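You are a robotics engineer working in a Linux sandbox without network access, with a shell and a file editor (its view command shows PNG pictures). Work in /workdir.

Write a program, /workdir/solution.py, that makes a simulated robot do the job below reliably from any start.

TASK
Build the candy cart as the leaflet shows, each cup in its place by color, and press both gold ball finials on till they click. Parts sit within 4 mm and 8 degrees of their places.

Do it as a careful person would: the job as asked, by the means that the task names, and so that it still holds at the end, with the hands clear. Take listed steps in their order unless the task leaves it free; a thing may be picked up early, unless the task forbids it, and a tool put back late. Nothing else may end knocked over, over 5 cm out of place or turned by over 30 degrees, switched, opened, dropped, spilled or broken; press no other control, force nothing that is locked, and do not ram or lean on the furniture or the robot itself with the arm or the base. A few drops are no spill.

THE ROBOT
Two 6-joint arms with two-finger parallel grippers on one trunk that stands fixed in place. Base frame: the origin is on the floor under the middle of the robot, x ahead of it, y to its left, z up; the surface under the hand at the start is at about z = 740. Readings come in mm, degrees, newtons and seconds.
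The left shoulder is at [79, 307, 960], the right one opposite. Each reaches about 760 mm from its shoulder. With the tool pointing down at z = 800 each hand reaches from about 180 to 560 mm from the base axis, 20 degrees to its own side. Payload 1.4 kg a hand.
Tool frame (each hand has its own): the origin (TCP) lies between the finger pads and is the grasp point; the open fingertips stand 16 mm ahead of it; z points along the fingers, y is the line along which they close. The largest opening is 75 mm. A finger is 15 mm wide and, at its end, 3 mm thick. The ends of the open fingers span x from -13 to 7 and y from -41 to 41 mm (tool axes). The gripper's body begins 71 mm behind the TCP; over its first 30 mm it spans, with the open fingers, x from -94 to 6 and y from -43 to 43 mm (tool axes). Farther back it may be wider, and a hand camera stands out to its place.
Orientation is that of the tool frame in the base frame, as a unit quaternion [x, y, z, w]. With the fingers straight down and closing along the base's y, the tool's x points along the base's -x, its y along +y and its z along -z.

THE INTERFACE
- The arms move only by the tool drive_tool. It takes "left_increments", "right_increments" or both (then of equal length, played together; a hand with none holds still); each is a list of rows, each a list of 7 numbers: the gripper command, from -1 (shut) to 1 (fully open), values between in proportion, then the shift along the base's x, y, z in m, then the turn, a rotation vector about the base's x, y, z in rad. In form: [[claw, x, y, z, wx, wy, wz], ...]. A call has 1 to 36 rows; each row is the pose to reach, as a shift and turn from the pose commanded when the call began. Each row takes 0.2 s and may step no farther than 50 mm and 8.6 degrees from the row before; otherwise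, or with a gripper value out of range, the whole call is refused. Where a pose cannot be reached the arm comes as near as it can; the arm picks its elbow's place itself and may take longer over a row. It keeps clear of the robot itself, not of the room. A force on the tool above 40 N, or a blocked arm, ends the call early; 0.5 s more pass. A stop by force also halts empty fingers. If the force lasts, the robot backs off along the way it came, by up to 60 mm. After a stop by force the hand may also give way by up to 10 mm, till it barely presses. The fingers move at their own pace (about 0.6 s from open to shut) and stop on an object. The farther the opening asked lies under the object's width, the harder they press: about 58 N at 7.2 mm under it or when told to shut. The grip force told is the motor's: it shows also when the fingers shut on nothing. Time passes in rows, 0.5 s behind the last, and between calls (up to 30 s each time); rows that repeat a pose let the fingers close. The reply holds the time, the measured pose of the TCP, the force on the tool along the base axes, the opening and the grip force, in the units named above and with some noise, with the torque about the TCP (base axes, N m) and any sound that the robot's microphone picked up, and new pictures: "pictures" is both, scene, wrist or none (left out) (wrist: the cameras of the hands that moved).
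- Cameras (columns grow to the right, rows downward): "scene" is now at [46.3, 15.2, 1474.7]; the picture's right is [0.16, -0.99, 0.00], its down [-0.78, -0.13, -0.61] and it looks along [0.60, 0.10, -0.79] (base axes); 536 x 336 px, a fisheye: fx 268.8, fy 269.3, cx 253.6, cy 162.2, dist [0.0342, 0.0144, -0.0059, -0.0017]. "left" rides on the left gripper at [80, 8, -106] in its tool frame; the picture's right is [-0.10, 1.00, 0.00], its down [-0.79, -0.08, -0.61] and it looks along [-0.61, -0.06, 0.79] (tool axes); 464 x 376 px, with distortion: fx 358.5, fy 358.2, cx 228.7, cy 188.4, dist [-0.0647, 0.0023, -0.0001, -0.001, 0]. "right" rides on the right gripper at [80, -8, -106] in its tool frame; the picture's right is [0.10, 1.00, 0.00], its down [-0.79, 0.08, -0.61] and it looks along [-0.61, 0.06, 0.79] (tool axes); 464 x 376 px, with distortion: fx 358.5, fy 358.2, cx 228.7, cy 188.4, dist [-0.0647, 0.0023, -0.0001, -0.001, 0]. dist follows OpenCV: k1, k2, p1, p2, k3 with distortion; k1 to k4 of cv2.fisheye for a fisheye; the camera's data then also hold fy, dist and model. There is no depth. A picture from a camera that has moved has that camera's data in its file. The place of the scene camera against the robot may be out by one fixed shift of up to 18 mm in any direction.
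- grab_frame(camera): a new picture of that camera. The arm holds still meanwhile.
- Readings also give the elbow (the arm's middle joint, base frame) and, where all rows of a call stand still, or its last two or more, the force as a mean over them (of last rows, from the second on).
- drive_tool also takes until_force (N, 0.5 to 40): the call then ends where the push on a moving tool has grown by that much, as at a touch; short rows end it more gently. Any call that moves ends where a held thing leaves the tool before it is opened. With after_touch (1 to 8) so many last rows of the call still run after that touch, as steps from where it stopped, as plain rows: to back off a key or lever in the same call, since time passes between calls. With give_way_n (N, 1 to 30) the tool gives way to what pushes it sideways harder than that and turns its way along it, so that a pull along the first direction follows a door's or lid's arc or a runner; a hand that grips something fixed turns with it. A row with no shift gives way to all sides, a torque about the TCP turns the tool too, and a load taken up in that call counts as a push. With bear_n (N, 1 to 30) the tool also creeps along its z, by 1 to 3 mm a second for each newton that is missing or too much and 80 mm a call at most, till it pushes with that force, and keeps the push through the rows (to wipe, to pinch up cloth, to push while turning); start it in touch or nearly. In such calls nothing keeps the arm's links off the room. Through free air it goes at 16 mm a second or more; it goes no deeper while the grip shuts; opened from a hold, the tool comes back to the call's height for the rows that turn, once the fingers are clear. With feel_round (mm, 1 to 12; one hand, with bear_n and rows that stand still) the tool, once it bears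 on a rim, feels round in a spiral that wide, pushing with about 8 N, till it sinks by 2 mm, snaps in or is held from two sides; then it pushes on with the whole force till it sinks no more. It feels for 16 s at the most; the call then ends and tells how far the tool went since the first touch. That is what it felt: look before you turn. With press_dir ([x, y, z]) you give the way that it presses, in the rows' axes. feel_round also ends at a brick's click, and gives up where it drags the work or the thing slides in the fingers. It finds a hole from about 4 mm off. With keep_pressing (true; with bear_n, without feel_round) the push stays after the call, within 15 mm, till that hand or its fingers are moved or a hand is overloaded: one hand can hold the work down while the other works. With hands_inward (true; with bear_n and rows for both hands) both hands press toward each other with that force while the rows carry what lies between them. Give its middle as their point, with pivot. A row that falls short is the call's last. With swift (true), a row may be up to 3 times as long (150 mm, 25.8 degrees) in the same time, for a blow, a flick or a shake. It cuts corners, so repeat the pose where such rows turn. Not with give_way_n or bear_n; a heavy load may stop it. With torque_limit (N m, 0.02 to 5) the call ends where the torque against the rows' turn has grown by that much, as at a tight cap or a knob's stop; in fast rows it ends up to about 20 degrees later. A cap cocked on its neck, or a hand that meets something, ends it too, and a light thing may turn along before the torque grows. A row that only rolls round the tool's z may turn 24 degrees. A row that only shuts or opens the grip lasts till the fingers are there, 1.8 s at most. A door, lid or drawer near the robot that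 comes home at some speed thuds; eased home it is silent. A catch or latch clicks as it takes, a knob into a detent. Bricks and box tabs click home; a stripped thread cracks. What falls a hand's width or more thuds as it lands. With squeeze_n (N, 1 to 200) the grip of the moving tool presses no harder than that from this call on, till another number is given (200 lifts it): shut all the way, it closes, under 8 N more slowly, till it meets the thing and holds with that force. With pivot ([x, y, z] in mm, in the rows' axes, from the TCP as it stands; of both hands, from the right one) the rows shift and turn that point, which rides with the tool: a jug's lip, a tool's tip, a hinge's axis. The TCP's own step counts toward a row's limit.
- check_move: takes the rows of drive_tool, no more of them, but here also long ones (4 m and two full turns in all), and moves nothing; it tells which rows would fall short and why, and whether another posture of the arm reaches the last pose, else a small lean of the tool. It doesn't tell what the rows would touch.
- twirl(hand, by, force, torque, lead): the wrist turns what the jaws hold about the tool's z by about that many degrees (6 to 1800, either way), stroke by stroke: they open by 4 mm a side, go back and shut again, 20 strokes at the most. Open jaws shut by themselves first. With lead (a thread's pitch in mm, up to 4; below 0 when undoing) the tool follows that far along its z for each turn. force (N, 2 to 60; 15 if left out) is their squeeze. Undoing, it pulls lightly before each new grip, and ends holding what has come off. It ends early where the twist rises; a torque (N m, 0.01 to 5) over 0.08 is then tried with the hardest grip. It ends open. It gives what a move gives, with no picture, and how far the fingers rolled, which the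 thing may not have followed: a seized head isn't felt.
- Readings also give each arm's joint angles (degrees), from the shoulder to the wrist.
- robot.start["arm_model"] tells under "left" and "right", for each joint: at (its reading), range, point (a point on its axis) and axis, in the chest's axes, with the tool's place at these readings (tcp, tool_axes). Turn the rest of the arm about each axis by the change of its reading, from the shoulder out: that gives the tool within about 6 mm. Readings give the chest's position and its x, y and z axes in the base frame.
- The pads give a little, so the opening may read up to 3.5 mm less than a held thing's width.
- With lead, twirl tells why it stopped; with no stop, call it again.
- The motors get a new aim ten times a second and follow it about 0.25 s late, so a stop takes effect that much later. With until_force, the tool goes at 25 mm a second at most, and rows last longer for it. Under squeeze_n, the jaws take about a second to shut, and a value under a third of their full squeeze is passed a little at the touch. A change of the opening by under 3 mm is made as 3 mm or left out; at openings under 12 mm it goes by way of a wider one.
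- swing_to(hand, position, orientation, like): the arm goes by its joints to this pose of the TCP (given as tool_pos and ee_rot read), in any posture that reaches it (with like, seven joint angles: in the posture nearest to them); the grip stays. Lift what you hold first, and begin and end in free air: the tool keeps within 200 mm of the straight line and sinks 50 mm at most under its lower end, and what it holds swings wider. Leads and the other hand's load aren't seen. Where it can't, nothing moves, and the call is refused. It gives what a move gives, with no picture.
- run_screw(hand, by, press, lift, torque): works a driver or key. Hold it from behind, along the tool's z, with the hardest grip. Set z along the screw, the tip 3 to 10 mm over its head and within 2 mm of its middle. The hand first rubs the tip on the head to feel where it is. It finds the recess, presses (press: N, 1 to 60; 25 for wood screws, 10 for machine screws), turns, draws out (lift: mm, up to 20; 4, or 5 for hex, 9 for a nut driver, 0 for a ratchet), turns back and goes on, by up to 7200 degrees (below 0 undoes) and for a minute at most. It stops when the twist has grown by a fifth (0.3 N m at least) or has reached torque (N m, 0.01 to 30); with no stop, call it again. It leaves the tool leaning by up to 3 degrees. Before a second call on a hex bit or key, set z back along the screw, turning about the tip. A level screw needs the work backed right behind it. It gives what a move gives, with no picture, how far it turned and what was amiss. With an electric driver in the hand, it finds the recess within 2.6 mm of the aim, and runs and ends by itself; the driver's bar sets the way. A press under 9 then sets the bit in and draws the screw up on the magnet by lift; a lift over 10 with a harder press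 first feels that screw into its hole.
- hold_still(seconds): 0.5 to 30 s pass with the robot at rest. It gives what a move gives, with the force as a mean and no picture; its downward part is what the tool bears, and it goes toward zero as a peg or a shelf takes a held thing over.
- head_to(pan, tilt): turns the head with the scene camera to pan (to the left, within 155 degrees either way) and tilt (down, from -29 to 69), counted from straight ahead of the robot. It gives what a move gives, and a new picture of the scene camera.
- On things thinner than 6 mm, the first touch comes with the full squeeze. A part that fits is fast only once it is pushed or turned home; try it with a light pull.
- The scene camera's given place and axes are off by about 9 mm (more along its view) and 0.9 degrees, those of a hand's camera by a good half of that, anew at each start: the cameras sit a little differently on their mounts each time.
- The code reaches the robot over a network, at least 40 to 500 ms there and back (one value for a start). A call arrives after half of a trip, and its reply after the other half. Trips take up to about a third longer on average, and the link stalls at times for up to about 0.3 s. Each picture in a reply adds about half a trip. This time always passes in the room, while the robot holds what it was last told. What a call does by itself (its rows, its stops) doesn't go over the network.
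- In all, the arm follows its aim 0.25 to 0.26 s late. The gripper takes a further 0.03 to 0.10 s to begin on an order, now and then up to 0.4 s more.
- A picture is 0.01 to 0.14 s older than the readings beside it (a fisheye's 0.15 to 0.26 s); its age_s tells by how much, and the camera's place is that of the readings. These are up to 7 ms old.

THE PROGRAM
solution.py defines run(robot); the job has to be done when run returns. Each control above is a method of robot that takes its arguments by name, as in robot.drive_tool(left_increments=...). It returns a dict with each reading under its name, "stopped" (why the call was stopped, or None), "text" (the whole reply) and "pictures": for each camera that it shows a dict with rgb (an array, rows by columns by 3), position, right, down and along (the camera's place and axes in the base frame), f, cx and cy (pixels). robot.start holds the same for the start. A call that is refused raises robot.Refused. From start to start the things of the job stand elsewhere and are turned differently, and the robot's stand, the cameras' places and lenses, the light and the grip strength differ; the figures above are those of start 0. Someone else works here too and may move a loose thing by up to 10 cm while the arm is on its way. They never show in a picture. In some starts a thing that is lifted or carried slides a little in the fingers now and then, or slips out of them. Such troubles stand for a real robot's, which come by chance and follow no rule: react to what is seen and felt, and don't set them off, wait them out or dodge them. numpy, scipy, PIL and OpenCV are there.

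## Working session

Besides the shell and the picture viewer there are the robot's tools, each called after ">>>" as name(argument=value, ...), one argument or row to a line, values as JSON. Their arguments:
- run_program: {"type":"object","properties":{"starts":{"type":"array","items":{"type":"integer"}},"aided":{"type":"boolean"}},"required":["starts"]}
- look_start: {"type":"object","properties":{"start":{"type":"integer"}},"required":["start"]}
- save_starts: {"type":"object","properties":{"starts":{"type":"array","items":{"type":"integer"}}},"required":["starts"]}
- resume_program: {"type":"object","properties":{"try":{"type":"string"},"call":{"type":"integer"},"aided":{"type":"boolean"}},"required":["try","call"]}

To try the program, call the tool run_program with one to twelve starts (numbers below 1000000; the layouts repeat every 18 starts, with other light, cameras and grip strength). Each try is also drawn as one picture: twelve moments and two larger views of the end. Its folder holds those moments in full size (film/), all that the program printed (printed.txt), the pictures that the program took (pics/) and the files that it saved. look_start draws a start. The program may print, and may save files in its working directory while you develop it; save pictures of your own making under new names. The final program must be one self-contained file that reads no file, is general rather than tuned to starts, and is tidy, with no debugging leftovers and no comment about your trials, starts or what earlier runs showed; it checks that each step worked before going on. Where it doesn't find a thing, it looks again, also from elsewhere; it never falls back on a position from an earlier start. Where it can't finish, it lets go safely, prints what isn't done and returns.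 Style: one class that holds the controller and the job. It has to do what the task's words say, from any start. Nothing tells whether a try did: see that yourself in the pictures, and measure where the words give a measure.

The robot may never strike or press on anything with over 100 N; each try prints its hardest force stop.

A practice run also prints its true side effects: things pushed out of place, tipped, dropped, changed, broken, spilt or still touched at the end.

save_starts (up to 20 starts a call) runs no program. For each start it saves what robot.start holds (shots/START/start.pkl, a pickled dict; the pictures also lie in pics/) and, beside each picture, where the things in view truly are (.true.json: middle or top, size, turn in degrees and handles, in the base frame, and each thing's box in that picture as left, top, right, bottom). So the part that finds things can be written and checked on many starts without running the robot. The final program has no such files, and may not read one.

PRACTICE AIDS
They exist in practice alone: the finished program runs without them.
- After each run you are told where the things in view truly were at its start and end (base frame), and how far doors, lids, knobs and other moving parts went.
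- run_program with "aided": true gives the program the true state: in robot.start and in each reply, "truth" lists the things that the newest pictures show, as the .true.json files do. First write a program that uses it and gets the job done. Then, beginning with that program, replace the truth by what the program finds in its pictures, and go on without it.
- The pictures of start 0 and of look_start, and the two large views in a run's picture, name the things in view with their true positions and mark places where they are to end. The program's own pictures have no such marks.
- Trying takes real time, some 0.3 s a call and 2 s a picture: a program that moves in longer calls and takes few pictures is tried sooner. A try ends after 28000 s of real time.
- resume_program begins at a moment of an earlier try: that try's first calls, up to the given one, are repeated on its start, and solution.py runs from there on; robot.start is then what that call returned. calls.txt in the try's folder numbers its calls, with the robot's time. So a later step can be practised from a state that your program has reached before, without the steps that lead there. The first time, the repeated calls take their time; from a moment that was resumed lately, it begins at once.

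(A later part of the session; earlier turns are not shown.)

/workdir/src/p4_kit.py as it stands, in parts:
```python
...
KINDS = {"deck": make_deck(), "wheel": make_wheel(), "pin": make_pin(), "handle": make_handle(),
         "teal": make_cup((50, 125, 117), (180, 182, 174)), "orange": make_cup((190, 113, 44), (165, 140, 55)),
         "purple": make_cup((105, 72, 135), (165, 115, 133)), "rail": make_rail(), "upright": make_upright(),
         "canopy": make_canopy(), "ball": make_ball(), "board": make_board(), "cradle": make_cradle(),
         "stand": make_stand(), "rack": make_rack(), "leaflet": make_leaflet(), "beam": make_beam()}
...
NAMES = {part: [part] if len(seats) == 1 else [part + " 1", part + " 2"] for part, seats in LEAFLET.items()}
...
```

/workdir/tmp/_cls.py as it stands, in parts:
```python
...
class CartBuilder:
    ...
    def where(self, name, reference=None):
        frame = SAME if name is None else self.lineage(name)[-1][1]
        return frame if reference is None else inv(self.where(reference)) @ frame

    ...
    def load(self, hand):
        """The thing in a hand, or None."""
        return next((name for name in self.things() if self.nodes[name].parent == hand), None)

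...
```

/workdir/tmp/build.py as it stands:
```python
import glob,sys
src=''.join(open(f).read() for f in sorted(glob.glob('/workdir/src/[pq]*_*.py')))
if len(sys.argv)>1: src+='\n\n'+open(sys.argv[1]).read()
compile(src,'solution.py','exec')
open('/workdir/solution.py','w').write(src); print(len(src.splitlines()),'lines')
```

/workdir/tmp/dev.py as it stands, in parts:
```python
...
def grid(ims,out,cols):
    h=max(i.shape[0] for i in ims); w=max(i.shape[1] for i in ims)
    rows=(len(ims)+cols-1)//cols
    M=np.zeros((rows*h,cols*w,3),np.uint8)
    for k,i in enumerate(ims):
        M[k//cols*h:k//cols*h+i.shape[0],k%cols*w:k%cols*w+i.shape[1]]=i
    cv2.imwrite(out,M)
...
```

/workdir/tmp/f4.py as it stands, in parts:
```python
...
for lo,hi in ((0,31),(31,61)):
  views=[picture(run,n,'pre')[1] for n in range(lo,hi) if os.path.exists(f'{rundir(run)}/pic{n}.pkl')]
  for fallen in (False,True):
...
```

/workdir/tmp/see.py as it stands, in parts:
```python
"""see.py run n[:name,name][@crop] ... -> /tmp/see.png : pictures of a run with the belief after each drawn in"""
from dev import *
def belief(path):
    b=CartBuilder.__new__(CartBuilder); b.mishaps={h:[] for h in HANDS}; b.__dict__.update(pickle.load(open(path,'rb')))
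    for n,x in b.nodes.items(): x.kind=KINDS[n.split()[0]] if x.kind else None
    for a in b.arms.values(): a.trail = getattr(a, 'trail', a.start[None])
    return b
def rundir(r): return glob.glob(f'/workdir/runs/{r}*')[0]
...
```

View /tmp/see.png

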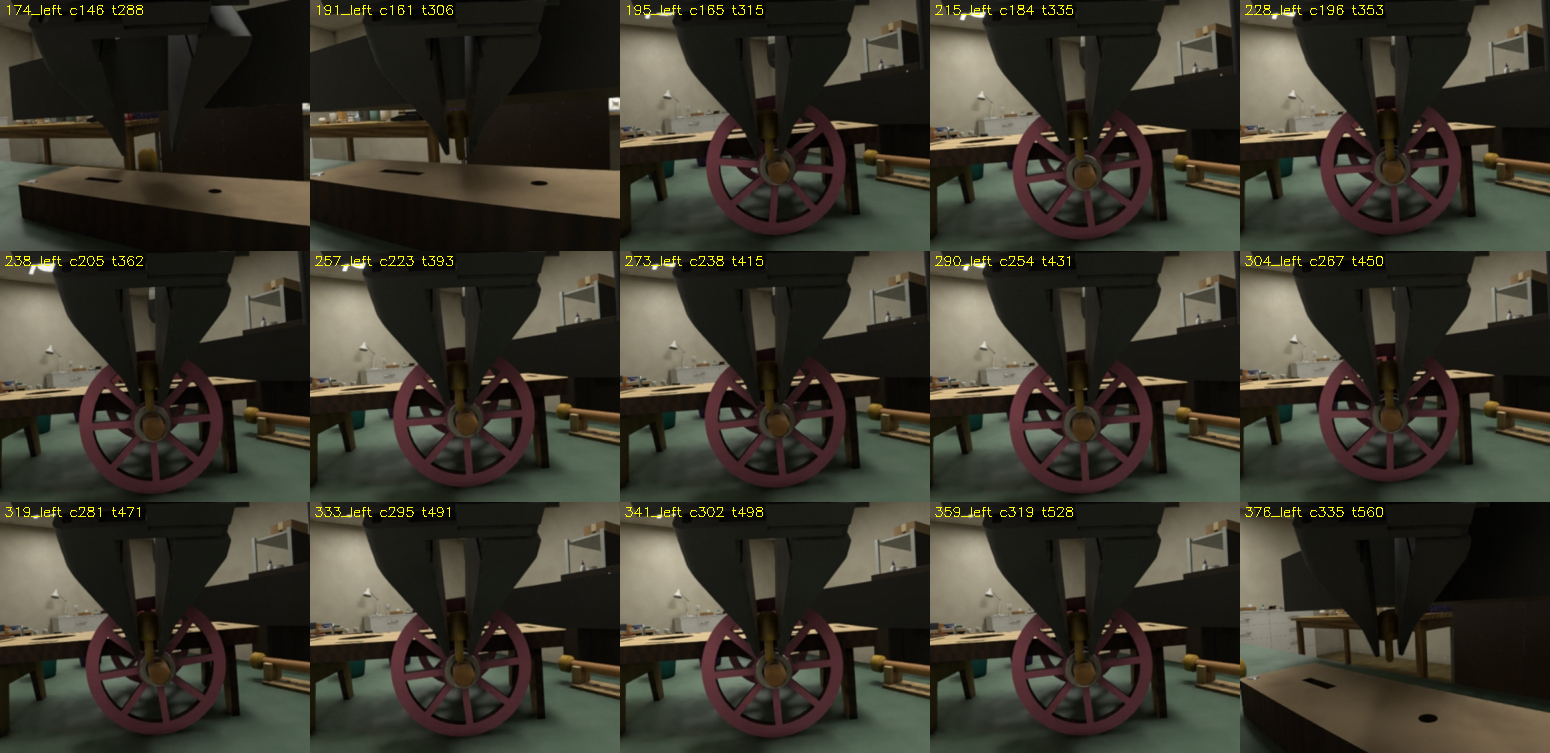

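```bash
cd /workdir; for r in 045_start108 037_start72 034_start54; do echo $r; grep -E "site|take |\*\* put|watch|TROUBLE" runs/$r/dbg.txt | head -16 | cut -c1-150; done; cd tmp; python3 - <<'E'
import cv2,numpy as np
d='/workdir/runs/060_start144/pics/'
ims=[]
for n in (191,195,204,215,221,228,238,257,290,325,359,364):
    im=cv2.imread(d+f'{n}_left.png')[::-1,::-1][140:300,170:300]; im=(255*(im/255.)**0.55).astype(np.uint8)
    im=cv2.resize(im,None,fx=2.6,fy=2.6,interpolation=cv2.INTER_CUBIC); cv2.putText(im,str(n),(4,14),0,0.5,(0,255,255),1); ims.append(im)
cv2.imwrite('/tmp/see.png',np.vstack([np.hstack(ims[i:i+4]) for i in (0,4,8)]))
E
```

```text
045_start108
[30]  take deck right #19 w17 cost 0.8 tilt 10 at [357.  -32.3 817. ]
[33] !! TROUBLE the deck isn't where it was
[46]  take deck left #19 w17 cost 0.8 tilt 10 at [398.6  29.5 817.1]
[63] ** put deck l None x0 [-2.   1.6 -0.   0.3]
[63]  take wheel 1 left #1 w6 cost 1.4 tilt 8 at [246.  258.4 835.3]
[88] ** put wheel 1 l deck x1 [ 0.4 -0.1  0.3  0.2]
[88]  take wheel 2 left #1 w6 cost 1.4 tilt 2 at [245.9 354.8 836. ]
[129] ** put wheel 2 l deck x2 [0.5 0.4 0.3 0.4]
[129]  take pin 1 left #8 w12.7 cost 5.0 tilt 50 at [ 199.8 -232.3  765.6]
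[129]  take board right #5 w4 cost 1.3 tilt 10 at [ 236.9 -240.8  795.9]
[176]   watch ['left'] [ 175.3 -501.8  989.6] [-0.  0. -1.]
[191] ** put pin 1 l deck x3 [ 0.7  0.5 -0.8  1. ]
[206] ** put board r stand x4 [-0.4 -0.1 -0.4  1. ]
[206]  take pin 2 left #9 w12.7 cost 6.3 tilt 15 at [ 208.1 -125.6  771.7]
[238] ** put pin 2 l deck x1 [-0.4  0.6  0.8  1.6]
[238]  take handle right #5 w9.6 cost 1.6 tilt 20 at [226.7  67.  768.9]
037_start72
[30]  take deck left #19 w17 cost 0.8 tilt 10 at [358.1 -32.4 817.1]
[48] ** put deck l None x0 [-1.7  3.6 -0.   0.3]
[48]  take wheel 2 left #1 w6 cost 1.4 tilt 3 at [245.8 353.9 836. ]
[74] ** put wheel 2 l deck x1 [-0.  -0.4 -0.2  0.7]
[74]  take wheel 1 right #1 w6 cost 1.4 tilt 36 at [245.5 225.7 827.1]
[103] ** put wheel 1 r deck x1 [-0.1  0.2 -0.1  0.3]
[103]  take pin 2 left #8 w12.7 cost 4.9 tilt 50 at [ 199.1 -230.9  765.6]
[103]  take board right #5 w4 cost 1.3 tilt 10 at [ 236.7 -240.5  795.9]
[158] ** put pin 2 l deck x2 [ 0.5  0.2 -1.   1.9]
[181]   watch ['right', 'left'] [ 355.2 -106.1  868.9] [-0.5 -0.5 -0.7]
[243]   watch ['right', 'left'] [ 357.2 -105.1  870.9] [-0.5 -0.5 -0.7]
[298]   watch ['right', 'left'] [343.9 -36.4 887.4] [-0.4 -0.6 -0.7]
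[340] !! TROUBLE the board won't go in
[342] !! TROUBLE the right arm has no free way
[343] !! TROUBLE the right arm has no free way
[344] !! TROUBLE the right arm has no free way
034_start54
[30]  take deck left #19 w17 cost 0.8 tilt 10 at [356.2 -31.6 817. ]
[53] ** put deck l None x0 [-1.2  1.5 -0.   0.1]
[53]  take wheel 2 left #1 w6 cost 1.4 tilt 7 at [244.6 362.2 835.7]
[79] ** put wheel 2 l deck x1 [ 0.3 -0.3  0.2  0.3]
[79]  take wheel 1 right #1 w6 cost 1.4 tilt 39 at [245.3 224.9 826. ]
[108] ** put wheel 1 r deck x1 [-0.1  0.5 -0.1  0.6]
[108]  take pin 2 left #8 w12.7 cost 4.7 tilt 50 at [ 198.3 -231.4  765.6]
[108]  take board right #5 w4 cost 1.3 tilt 10 at [ 235.  -240.2  795.9]
[156]   watch ['left'] [ 175.6 -502.   990.1] [ 0.  0. -1.]
[202] ** put pin 2 l deck x5 [-0.4 -0.6 -0.1  2.1]
[224] ** put board r stand x6 [ 0.1 -0.4 -0.1  0.8]
[224]  take pin 1 left #9 w12.7 cost 6.1 tilt 15 at [ 205.3 -125.4  771.7]
[255]   watch ['left'] [ 175.2 -501.7  991.1] [-0. -0. -1.]
[293]   watch ['left'] [ 175.5 -502.4  991.5] [ 0. -0. -1.]
[327]   watch ['left'] [ 175.5 -502.5  991.5] [ 0. -0. -1.]
[351] !! TROUBLE the pin 1 won't go in
```

View /tmp/see.png

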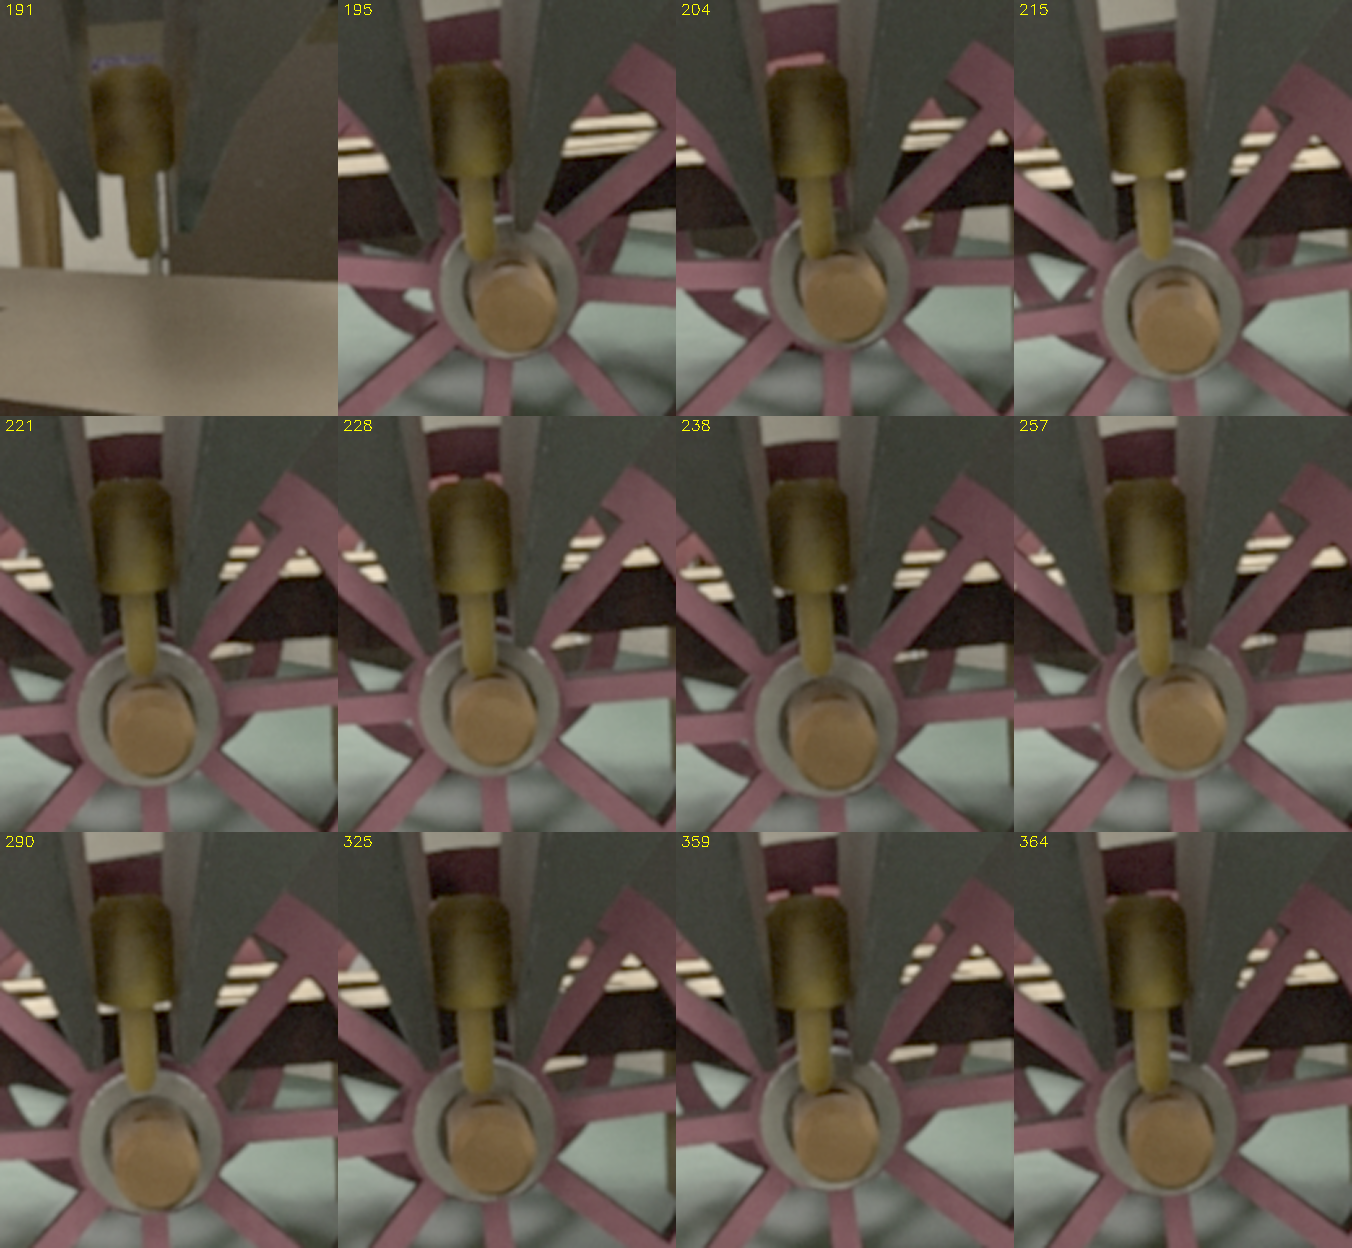

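```bash
cd /workdir; sed -n '/\[129\]  take pin/,/\[191\] \*\* put/p' runs/045_start108/dbg.txt | cut -c1-170; sed -n '/\[108\]  take pin/,/\[202\] \*\* put/p' runs/034_start54/dbg.txt | grep -v look | cut -c1-170; cd tmp; python3 - <<'E'
from see import *
ims=[]
def add(im,t):
    im=im[::-1,::-1][110:300,150:320]; im=(255*(im/255.)**0.55).astype(np.uint8)
    im=cv2.resize(im,None,fx=2.2,fy=2.2,interpolation=cv2.INTER_CUBIC); cv2.putText(im,t,(4,14),0,0.5,(0,255,255),1); ims.append(im)
for n in (174,179,191,195): add(cv2.imread(f'/workdir/runs/060_start144/pics/{n}_left.png'),str(n))
import re
for run,lo in (('045_start108',129),('037_start72',103)):
    ns=[int(n) for n in re.findall(r'\[(\d+)\]  look l',open(rundir(run)+'/dbg.txt').read()) if int(n)>lo][:4]
    for n in ns: add(np.ascontiguousarray(pickle.load(open(f'{rundir(run)}/pic{n}.pkl','rb'))['pictures']['left']['rgb'][...,::-1]),f'{run} {n}')
grid(ims,'/tmp/see.png',4)
E
```

```text
[129]  take pin 1 left #8 w12.7 cost 5.0 tilt 50 at [ 199.8 -232.3  765.6]
[129]  take board right #5 w4 cost 1.3 tilt 10 at [ 236.9 -240.8  795.9]
[133]  look r board:0.70/117/4/2.4
[135]  look r board:0.68/121/10/1.3
[140]  look r board:0.59/131/2/1.7 board:0.57/133/0/1.8
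[140]   held 3.0 [-1.  -0.   0.5  0.   0.2 -0. ]
[145]  look l pin 1:0.61/42/2/2.3 stand:0.77/590/22/4.6
[149]  look l pin 1:0.56/37/1/1.1 stand:0.80/669/36/4.3
[155]  look l pin 1:0.40/61/2/5.4 pin 1:0.38/58/1/6.0
[155]   held 11.4 [-0.4  0.1  0.2 -0.1  0.1  0.1]
[157]  look l deck:0.75/717/12/1.8 pin 1:0.46/59/2/3.8 pin 1:0.49/60/1/5.1
[159]  look l deck:0.70/627/8/1.6 pin 1:0.36/67/2/1.6 pin 1:0.40/64/1/1.3
[165]   adv 7.3 [ 0.5 -0.1 14.1  0.4] -> [-0.3 -0.2 11.3  0.2] 11.3
[168]  look l deck:0.73/651/4/1.2 pin 1:0.39/63/1/3.3 pin 1:0.42/62/1/4.4
[174]   swing pin 1 1.8 1 [-0.4  0.3 14.3  0.5] -> [ 2.1 -0.3 11.5  1. ]
[175]   adv 7.3 [ 2.1 -0.3 11.5  1. ] -> [ 1.9  1.5 10.7  1. ] 10.7
[176]   watch ['left'] [ 175.3 -501.8  989.6] [-0.  0. -1.]
[177]  look l deck:0.73/546/0/0.4 pin 1:0.34/60/0/0.9 pin 1:0.39/63/1/2.4
[179]  look l deck:0.73/575/1/0.6 pin 1:0.37/64/0/0.8 pin 1:0.43/64/1/1.4
[181]  look l deck:0.71/559/7/0.9 pin 1:0.34/73/2/5.2 pin 1:0.40/67/3/0.7
[183]   swing pin 1 1.8 2 [-0.3  0.1 14.   0.7] -> [1.5 0.3 6.7 0.4]
[184]   adv 7.3 [1.5 0.3 6.7 0.4] -> [ 0.  -0.7  6.2  0.4] 6.2
[185]   adv 2.3 [ 0.  -0.7  6.2  0.4] -> [2.2 0.1 1.3 0.5] 1.3
[186]   adv -2.0 [2.2 0.1 1.3 0.5] -> [ 1.8  0.1 -0.1  0.4] -0.1
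[187]  look l deck:0.68/449/2/0.9 pin 1:0.32/29/1/6.2 pin 1:0.40/29/0/3.7 wheel 1:0.73/713/24/0.1
[187]   in hand [-2.3  0.   2.1 -0.2 -0.3  0.1]
[191]  look l deck:0.75/619/4/1.5 pin 1:0.50/50/3/2.0
[191] ** put pin 1 l deck x3 [ 0.7  0.5 -0.8  1. ]
[108]  take pin 2 left #8 w12.7 cost 4.7 tilt 50 at [ 198.3 -231.4  765.6]
[108]  take board right #5 w4 cost 1.3 tilt 10 at [ 235.  -240.2  795.9]
[123]   held 3.2 [-0.5 -0.   1.2  0.1  0.2 -0. ]
[136]   held 11.3 [-0.8  0.1  0.3 -0.1  1.   0. ]
[144]   adv 7.3 [-0.4 -0.1 13.5  0.4] -> [-0.5  0.7 12.5  0.3] 12.5
[154]   swing pin 2 1.8 1 [-0.3 -0.  14.1  0.4] -> [-2.3 -1.1 12.4  0.4]
[155]   adv 7.3 [-2.3 -1.1 12.4  0.4] -> [-2.6  0.9 12.5  0.7] 12.5
[156]   watch ['left'] [ 175.6 -502.   990.1] [ 0.  0. -1.]
[162]   swing pin 2 1.8 2 [ 0.4 -0.3 13.1  0.3] -> [-0.4  0.  11.9  0. ]
[163]   adv 7.3 [-0.4  0.  11.9  0. ] -> [-0.2 -0.3 11.4  0.1] 11.4
[171]   swing pin 2 1.8 3 [ 0.3 -0.  13.9  0.4] -> [-1.4 -1.3 11.4  0.6]
[172]   adv 7.3 [-1.4 -1.3 11.4  0.6] -> [-1.4 -0.3 11.3  0.4] 11.3
[189]   swing pin 2 2.5 4 [-0.1  0.1 13.5  1.8] -> [ 0.8 -1.1  7.1  0.6]
[190]   adv 7.3 [ 0.8 -1.1  7.1  0.6] -> [-0.4 -1.1  7.2  0.3] 7.2
[191]   adv 2.3 [-0.4 -1.1  7.2  0.3] -> [-0.5 -0.4  5.4  0.2] 5.4
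[192]   adv -2.0 [-0.5 -0.4  5.4  0.2] -> [-0.5 -0.7  4.2  0.2] 4.2
[193]   adv -2.0 [-0.5 -0.7  4.2  0.2] -> [-0.5  0.1  4.3  0.1] 4.3
[194]   swing pin 2 1.5 0 [-0.5  0.1  4.3  0.1] -> [-0.  -1.3  4.3  0.1]
[195]   adv -2.0 [-0.  -1.3  4.3  0.1] -> [-0.5  0.1  4.2  0. ] 4.2
[196]   swing pin 2 1.5 0 [-0.5  0.1  4.2  0. ] -> [-0.3 -0.8  4.3  0.3]
[197]   adv -2.0 [-0.3 -0.8  4.3  0.3] -> [-0.6  0.2  4.1  0.3] 4.1
[198]   in hand [ 0.5 -0.   2.6  0.2 -7.5 -0.1]
[202] ** put pin 2 l deck x5 [-0.4 -0.6 -0.1  2.1]
```

View /tmp/see.png

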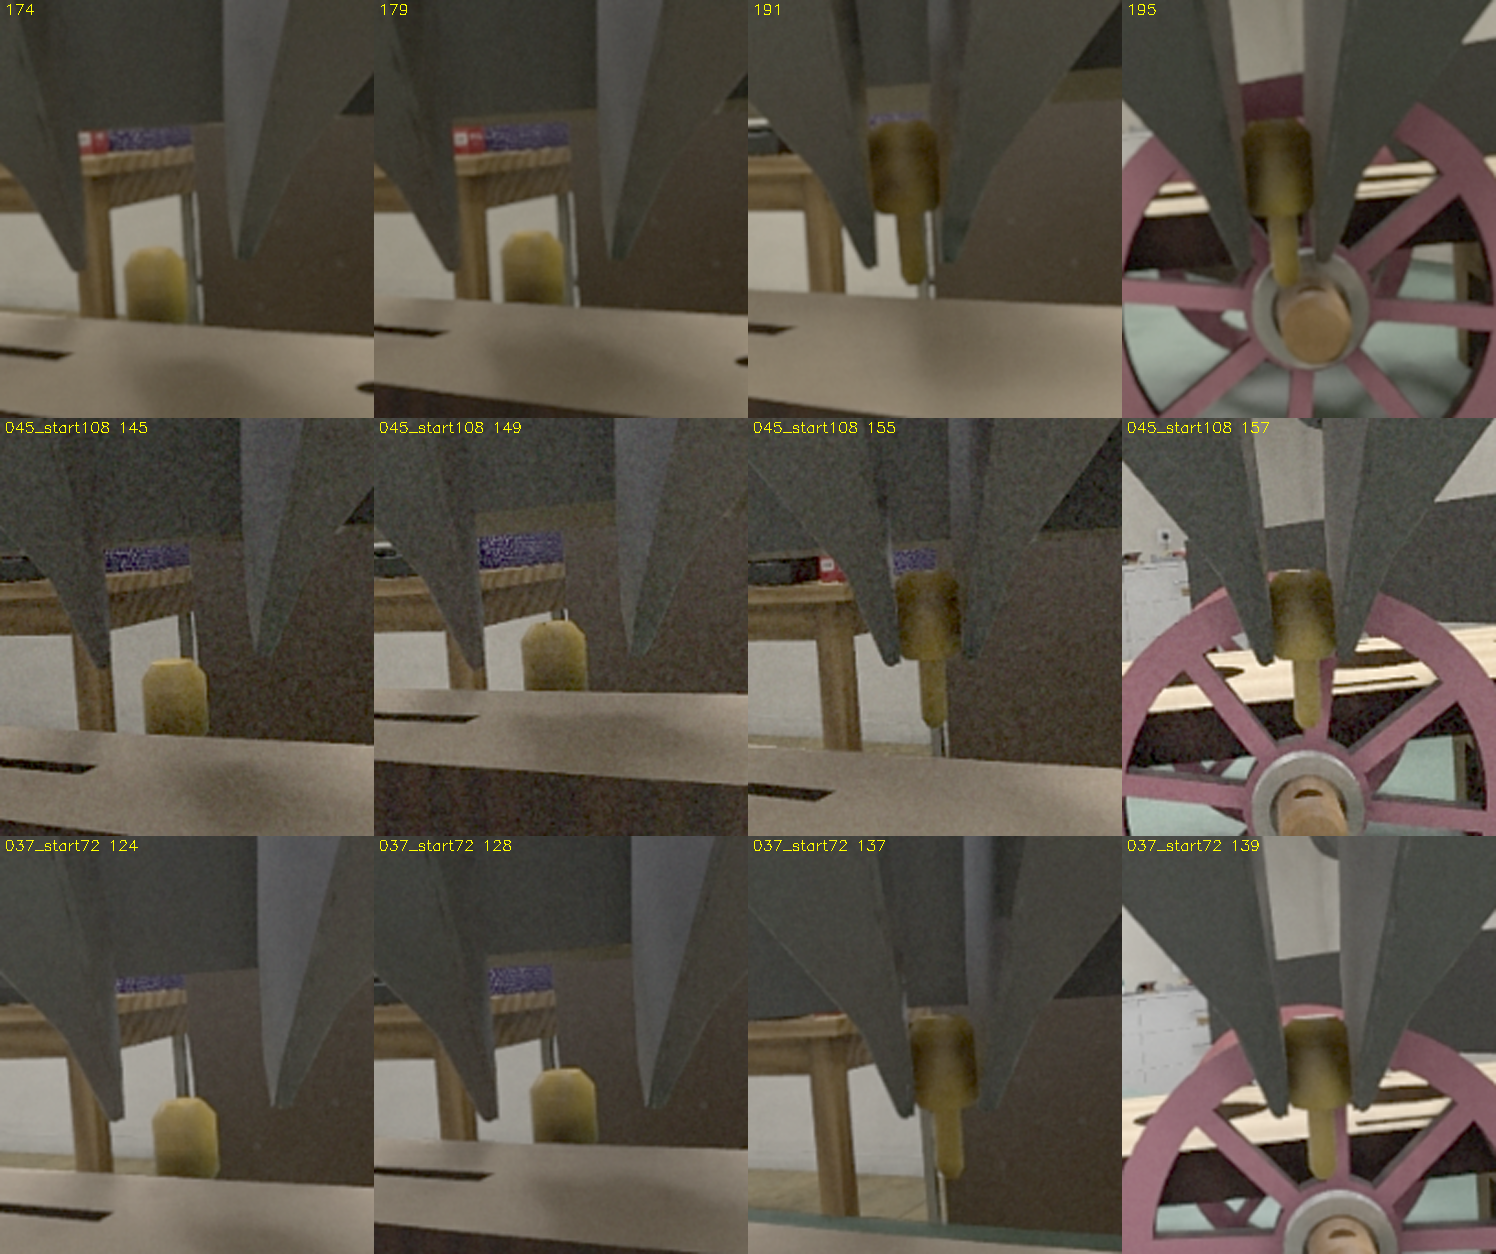

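```bash
cd /workdir; sed -n 140,166p runs/060_start144/calls.txt | tr '\n' ';'; echo; cat runs/060_start144/pics/179_left.json; echo; cd tmp; python3 - <<'E'
from see import *
for run,ns in (('045_start108',(145,149,155)),('037_start72',(124,128,137))):
    for n in ns:
        r=pickle.load(open(f'{rundir(run)}/pic{n}.pkl','rb')); p=r['pictures']['left']
        b=belief(f'{rundir(run)}/post{n}.pkl')
        print(run,n,np.array(p['position']),np.array(p['along']),'pin in hand',b.where([k for k in NAMES['pin'] if b.where(k)[1,3]<-200][0],'left')[:3,3])
for n in (174,179,191):
    j=json.load(open(f'/workdir/runs/060_start144/pics/{n}_left.json')); print(n,np.array(j['position']),np.array(j['along']))
print([(k,round(g.depth,1)) for k,g in enumerate(KINDS['pin'].grips)])
E
```

```text
140 268.3 s drive_tool;141 268.4 s grab_frame;142 274.6 s drive_tool;143 283.1 s drive_tool;144 286.7 s drive_tool;145 288.3 s drive_tool;146 288.4 s grab_frame;147 289.8 s drive_tool;148 290.9 s drive_tool;149 291.9 s drive_tool;150 291.9 s grab_frame;151 294.1 s drive_tool;152 295.1 s drive_tool;153 296.2 s drive_tool;154 297.2 s drive_tool;155 298.2 s drive_tool;156 299.2 s drive_tool;157 300.3 s drive_tool;158 301.3 s drive_tool;159 303.7 s drive_tool;160 305.7 s drive_tool;161 305.8 s grab_frame;162 312.8 s drive_tool;163 312.9 s grab_frame;164 314.8 s drive_tool;165 314.9 s grab_frame;166 316.5 s drive_tool;
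{"position": [326.7, -147.5, 788.0], "right": [0.519, -0.8545, 0.0198], "down": [0.0133, 0.0313, 0.9994], "along": [-0.8546, -0.5185, 0.0276], "f": 358.5, "cx": 228.7, "cy": 188.4, "fy": 358.2, "dist": [-0.0647, 0.0023, -0.0001, -0.001, 0], "model": "radial", "age_s": 0.04}
045_start108 145 [ 324.3 -148.8  793.7] [-0.86 -0.5   0.02] pin in hand [21.31  1.9  42.81]
045_start108 149 [ 324.9 -150.3  786.8] [-0.86 -0.5   0.02] pin in hand [16.62  0.01 36.75]
045_start108 155 [ 313.1 -154.6  794.9] [-0.87 -0.5   0.03] pin in hand [16.02  0.17 20.56]
037_start72 124 [ 329.7 -147.4  791.6] [-0.87 -0.49  0.03] pin in hand [18.35  1.65 44.18]
037_start72 128 [ 330.5 -150.2  784.9] [-0.87 -0.49  0.04] pin in hand [15.24  0.74 38.7 ]
037_start72 137 [ 320.5 -161.   797.3] [-0.87 -0.49  0.05] pin in hand [14.56  0.05 20.08]
174 [ 325.8 -147.3  791.2] [-0.86 -0.52  0.03]
179 [ 326.7 -147.5  788. ] [-0.85 -0.52  0.03]
191 [ 310.6 -157.9  783.5] [-0.87 -0.5   0.03]
[(0, np.float64(15.9)), (1, np.float64(16.0)), (2, np.float64(15.9)), (3, np.float64(15.5)), (4, np.float64(16.3)), (5, np.float64(16.7)), (6, np.float64(16.9)), (7, np.float64(16.8)), (8, np.float64(16.5)), (9, np.float64(12.6)), (10, np.float64(12.5)), (11, np.float64(12.3)), (12, np.float64(12.0)), (13, np.float64(12.4)), (14, np.float64(9.3)), (15, np.float64(12.1)), (16, np.float64(12.4)), (17, np.float64(12.1)), (18, np.float64(11.4)), (19, np.float64(9.3)), (20, np.float64(10.5))]
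```

```bash
cd /workdir/tmp; cat > ../solution.py <<'E'
def run(robot):
    s = robot.start
    for k in ("t", "left_tool_pos", "left_ee_rot", "left_joint angles", "left_ft_force", "left_wrist_torque", "left_width", "stopped"):
        print(k, s.get(k))
    print([k for k in s])
E
```

```text
(no output)
```

>>> resume_program(
  try="060_start144",
  call=151,
)

```text
start 144: the program ran to its end; ended at 294 s after 0 calls; force stops 0; side effects: cart board is still touched; picture: runs/061_start144/film.png
truly, at the start (base frame, mm): plywood cart deck middle [369.0, 17.0, 784.0], turned -103.0 degrees; pink cart wheel middle [245.0, 357.0, 791.0], turned -90.0 degrees; white scalloped rail middle [305.0, 305.0, 765.0], turned -90.0 degrees; white cart upright middle [430.0, 350.0, 817.0], turned -90.0 degrees; pink cart wheel middle [245.0, 253.0, 791.0], turned -90.0 degrees; white scalloped rail middle [365.0, 305.0, 765.0], turned -90.0 degrees; white cart upright middle [430.0, 260.0, 817.0], turned -90.0 degrees; teal candy cup middle [408.0, -195.0, 757.0], turned -49.0 degrees; orange candy cup middle [380.0, -367.0, 757.0], turned -97.0 degrees; purple candy cup middle [329.0, -220.0, 757.0], turned 15.0 degrees; striped canopy middle [573.0, -253.0, 759.0], turned -75.0 degrees; candy chalkboard middle [235.0, -237.0, 784.0], turned -90.0 degrees; cart handle middle [225.0, 70.0, 761.0], turned 0.0 degrees; gold ball finial middle [246.0, -349.0, 751.0], turned -81.0 degrees; gold ball finial middle [269.0, -411.0, 751.0], turned -25.0 degrees; leaflet middle [620.0, 122.0, 873.0], turned -86.0 degrees
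truly, at the end (base frame, mm): plywood cart deck middle [391.0, -22.0, 784.0], turned 148.0 degrees; white scalloped rail middle [305.0, 305.0, 765.0], turned -90.0 degrees; white cart upright middle [430.0, 350.0, 817.0], turned -90.0 degrees; white scalloped rail middle [365.0, 305.0, 765.0], turned -90.0 degrees; white cart upright middle [430.0, 260.0, 817.0], turned -90.0 degrees; teal candy cup middle [408.0, -195.0, 757.0], turned -49.0 degrees; orange candy cup middle [380.0, -367.0, 757.0], turned -97.0 degrees; purple candy cup middle [329.0, -220.0, 757.0], turned 15.0 degrees; striped canopy middle [573.0, -253.0, 759.0], turned -75.0 degrees; candy chalkboard middle [171.0, -498.0, 977.0], turned 120.0 degrees; gold ball finial middle [246.0, -349.0, 751.0], turned -81.0 degrees; gold ball finial middle [269.0, -411.0, 751.0], turned -25.0 degrees; white bearing disc middle [235.0, -695.0, 744.0], turned -90.0 degrees; rainbow wheel middle [390.0, -615.0, 754.0], turned -70.0 degrees
t 294.1
left_tool_pos [207.7, -217.9, 784.4]
left_ee_rot [0.844, 0.286, -0.442, 0.103]
left_joint angles [62.4, 71.1, 0.0, 45.0, 58.0, 36.2, -77.2]
left_ft_force [4.2, 1.7, 6.5]
left_wrist_torque [-0.04, -0.09, 0.05]
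left_width 27.2
stopped None
['stopped', 'text', 't', 'left_tool_pos', 'left_ee_rot', 'left_ft_force', 'left_wrist_torque', 'left_width', 'left_grip_force', 'left_joint angles', 'left_elbow', 'right_tool_pos', 'right_ee_rot', 'right_ft_force', 'right_wrist_torque', 'right_width', 'right_grip_force', 'right_joint angles', 'right_elbow', "left joints allow a turn about the tool's z of", 'chest position', 'chest axes', 'head pan, tilt', 'pictures', 'arm_model']
```

>>> resume_program(
  try="060_start144",
  call=158,
)

```text
start 144: the program ran to its end; ended at 301 s after 0 calls; force stops 0; side effects: cart board is still touched; picture: runs/062_start144/film.png
truly, at the start (base frame, mm): plywood cart deck middle [369.0, 17.0, 784.0], turned -103.0 degrees; pink cart wheel middle [245.0, 357.0, 791.0], turned -90.0 degrees; white scalloped rail middle [305.0, 305.0, 765.0], turned -90.0 degrees; white cart upright middle [430.0, 350.0, 817.0], turned -90.0 degrees; pink cart wheel middle [245.0, 253.0, 791.0], turned -90.0 degrees; white scalloped rail middle [365.0, 305.0, 765.0], turned -90.0 degrees; white cart upright middle [430.0, 260.0, 817.0], turned -90.0 degrees; teal candy cup middle [408.0, -195.0, 757.0], turned -49.0 degrees; orange candy cup middle [380.0, -367.0, 757.0], turned -97.0 degrees; purple candy cup middle [329.0, -220.0, 757.0], turned 15.0 degrees; striped canopy middle [573.0, -253.0, 759.0], turned -75.0 degrees; candy chalkboard middle [235.0, -237.0, 784.0], turned -90.0 degrees; cart handle middle [225.0, 70.0, 761.0], turned 0.0 degrees; gold ball finial middle [246.0, -349.0, 751.0], turned -81.0 degrees; gold ball finial middle [269.0, -411.0, 751.0], turned -25.0 degrees; leaflet middle [620.0, 122.0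, 873.0], turned -86.0 degrees
truly, at the end (base frame, mm): plywood cart deck middle [391.0, -22.0, 784.0], turned 148.0 degrees; gold axle pin middle [195.0, -232.0, 754.0], turned -171.0 degrees; white scalloped rail middle [305.0, 305.0, 765.0], turned -90.0 degrees; white cart upright middle [430.0, 350.0, 817.0], turned -90.0 degrees; white scalloped rail middle [365.0, 305.0, 765.0], turned -90.0 degrees; white cart upright middle [430.0, 260.0, 817.0], turned -90.0 degrees; orange candy cup middle [380.0, -367.0, 757.0], turned -97.0 degrees; striped canopy middle [573.0, -253.0, 759.0], turned -75.0 degrees; candy chalkboard middle [171.0, -498.0, 977.0], turned 120.0 degrees; gold ball finial middle [246.0, -349.0, 751.0], turned -81.0 degrees; gold ball finial middle [269.0, -411.0, 751.0], turned -25.0 degrees; white bearing disc middle [235.0, -695.0, 744.0], turned -90.0 degrees; rainbow wheel middle [390.0, -615.0, 754.0], turned -70.0 degrees
t 301.3
left_tool_pos [194.0, -223.9, 769.0]
left_ee_rot [0.849, 0.266, -0.445, 0.105]
left_joint angles [64.0, 72.3, 0.0, 46.3, 54.7, 35.9, -77.8]
left_ft_force [-1.8, 0.3, 0.2]
left_wrist_torque [-0.02, -0.04, -0.02]
left_width 27.2
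stopped None
['stopped', 'text', 't', 'left_tool_pos', 'left_ee_rot', 'left_ft_force', 'left_wrist_torque', 'left_width', 'left_grip_force', 'left_joint angles', 'left_elbow', 'right_tool_pos', 'right_ee_rot', 'right_ft_force', 'right_wrist_torque', 'right_width', 'right_grip_force', 'right_joint angles', 'right_elbow', "left joints allow a turn about the tool's z of", 'chest position', 'chest axes', 'head pan, tilt', 'pictures', 'arm_model']
```

```bash
cd /workdir/tmp; cp final_060.py ../solution.py
```

```text
(no output)
```

```bash
cd /workdir/tmp; echo '{"stop":"handle"}' > cfg.json; python3 build.py x_dev.py
```

```text
2450 lines
```

>>> run_program(
  starts=[144],
)

```text
start 144: the program ran to its end; ended at 700 s after 443 calls; force stops 0; side effects: none; picture: runs/063_start144/film.png
truly, at the start (base frame, mm): plywood cart deck middle [369.0, 17.0, 784.0], turned -103.0 degrees; pink cart wheel middle [245.0, 357.0, 791.0], turned -90.0 degrees; white scalloped rail middle [305.0, 305.0, 765.0], turned -90.0 degrees; white cart upright middle [430.0, 350.0, 817.0], turned -90.0 degrees; pink cart wheel middle [245.0, 253.0, 791.0], turned -90.0 degrees; white scalloped rail middle [365.0, 305.0, 765.0], turned -90.0 degrees; white cart upright middle [430.0, 260.0, 817.0], turned -90.0 degrees; teal candy cup middle [408.0, -195.0, 757.0], turned -49.0 degrees; orange candy cup middle [380.0, -367.0, 757.0], turned -97.0 degrees; purple candy cup middle [329.0, -220.0, 757.0], turned 15.0 degrees; striped canopy middle [573.0, -253.0, 759.0], turned -75.0 degrees; candy chalkboard middle [235.0, -237.0, 784.0], turned -90.0 degrees; cart handle middle [225.0, 70.0, 761.0], turned 0.0 degrees; gold ball finial middle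 [246.0, -349.0, 751.0], turned -81.0 degrees; gold ball finial middle [269.0, -411.0, 751.0], turned -25.0 degrees; leaflet middle [620.0, 122.0, 873.0], turned -86.0 degrees
truly, at the end (base frame, mm): plywood cart deck middle [386.0, -27.0, 784.0], turned 145.0 degrees; pink cart wheel middle [375.0, 50.0, 786.0], turned 145.0 degrees; gold axle pin middle [385.0, 62.0, 794.0], turned -140.0 degrees; white scalloped rail middle [305.0, 305.0, 765.0], turned -90.0 degrees; white cart upright middle [430.0, 350.0, 817.0], turned -90.0 degrees; pink cart wheel middle [310.0, -44.0, 786.0], turned 146.0 degrees; gold axle pin middle [302.0, -58.0, 794.0], turned 11.0 degrees; white scalloped rail middle [365.0, 305.0, 765.0], turned -90.0 degrees; white cart upright middle [430.0, 260.0, 817.0], turned -90.0 degrees; teal candy cup middle [408.0, -195.0, 757.0], turned -49.0 degrees; orange candy cup middle [380.0, -367.0, 757.0], turned -97.0 degrees; purple candy cup middle [329.0, -220.0, 757.0], turned 15.0 degrees; striped canopy middle [573.0, -253.0, 759.0], turned -75.0 degrees; candy chalkboard middle [234.0, -236.0, 784.0], turned -90.0 degrees; cart handle middle [225.0, 70.0, 761.0], turned 0.0 degrees; gold ball finial middle [246.0, -349.0, 751.0], turned -81.0 degrees
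```

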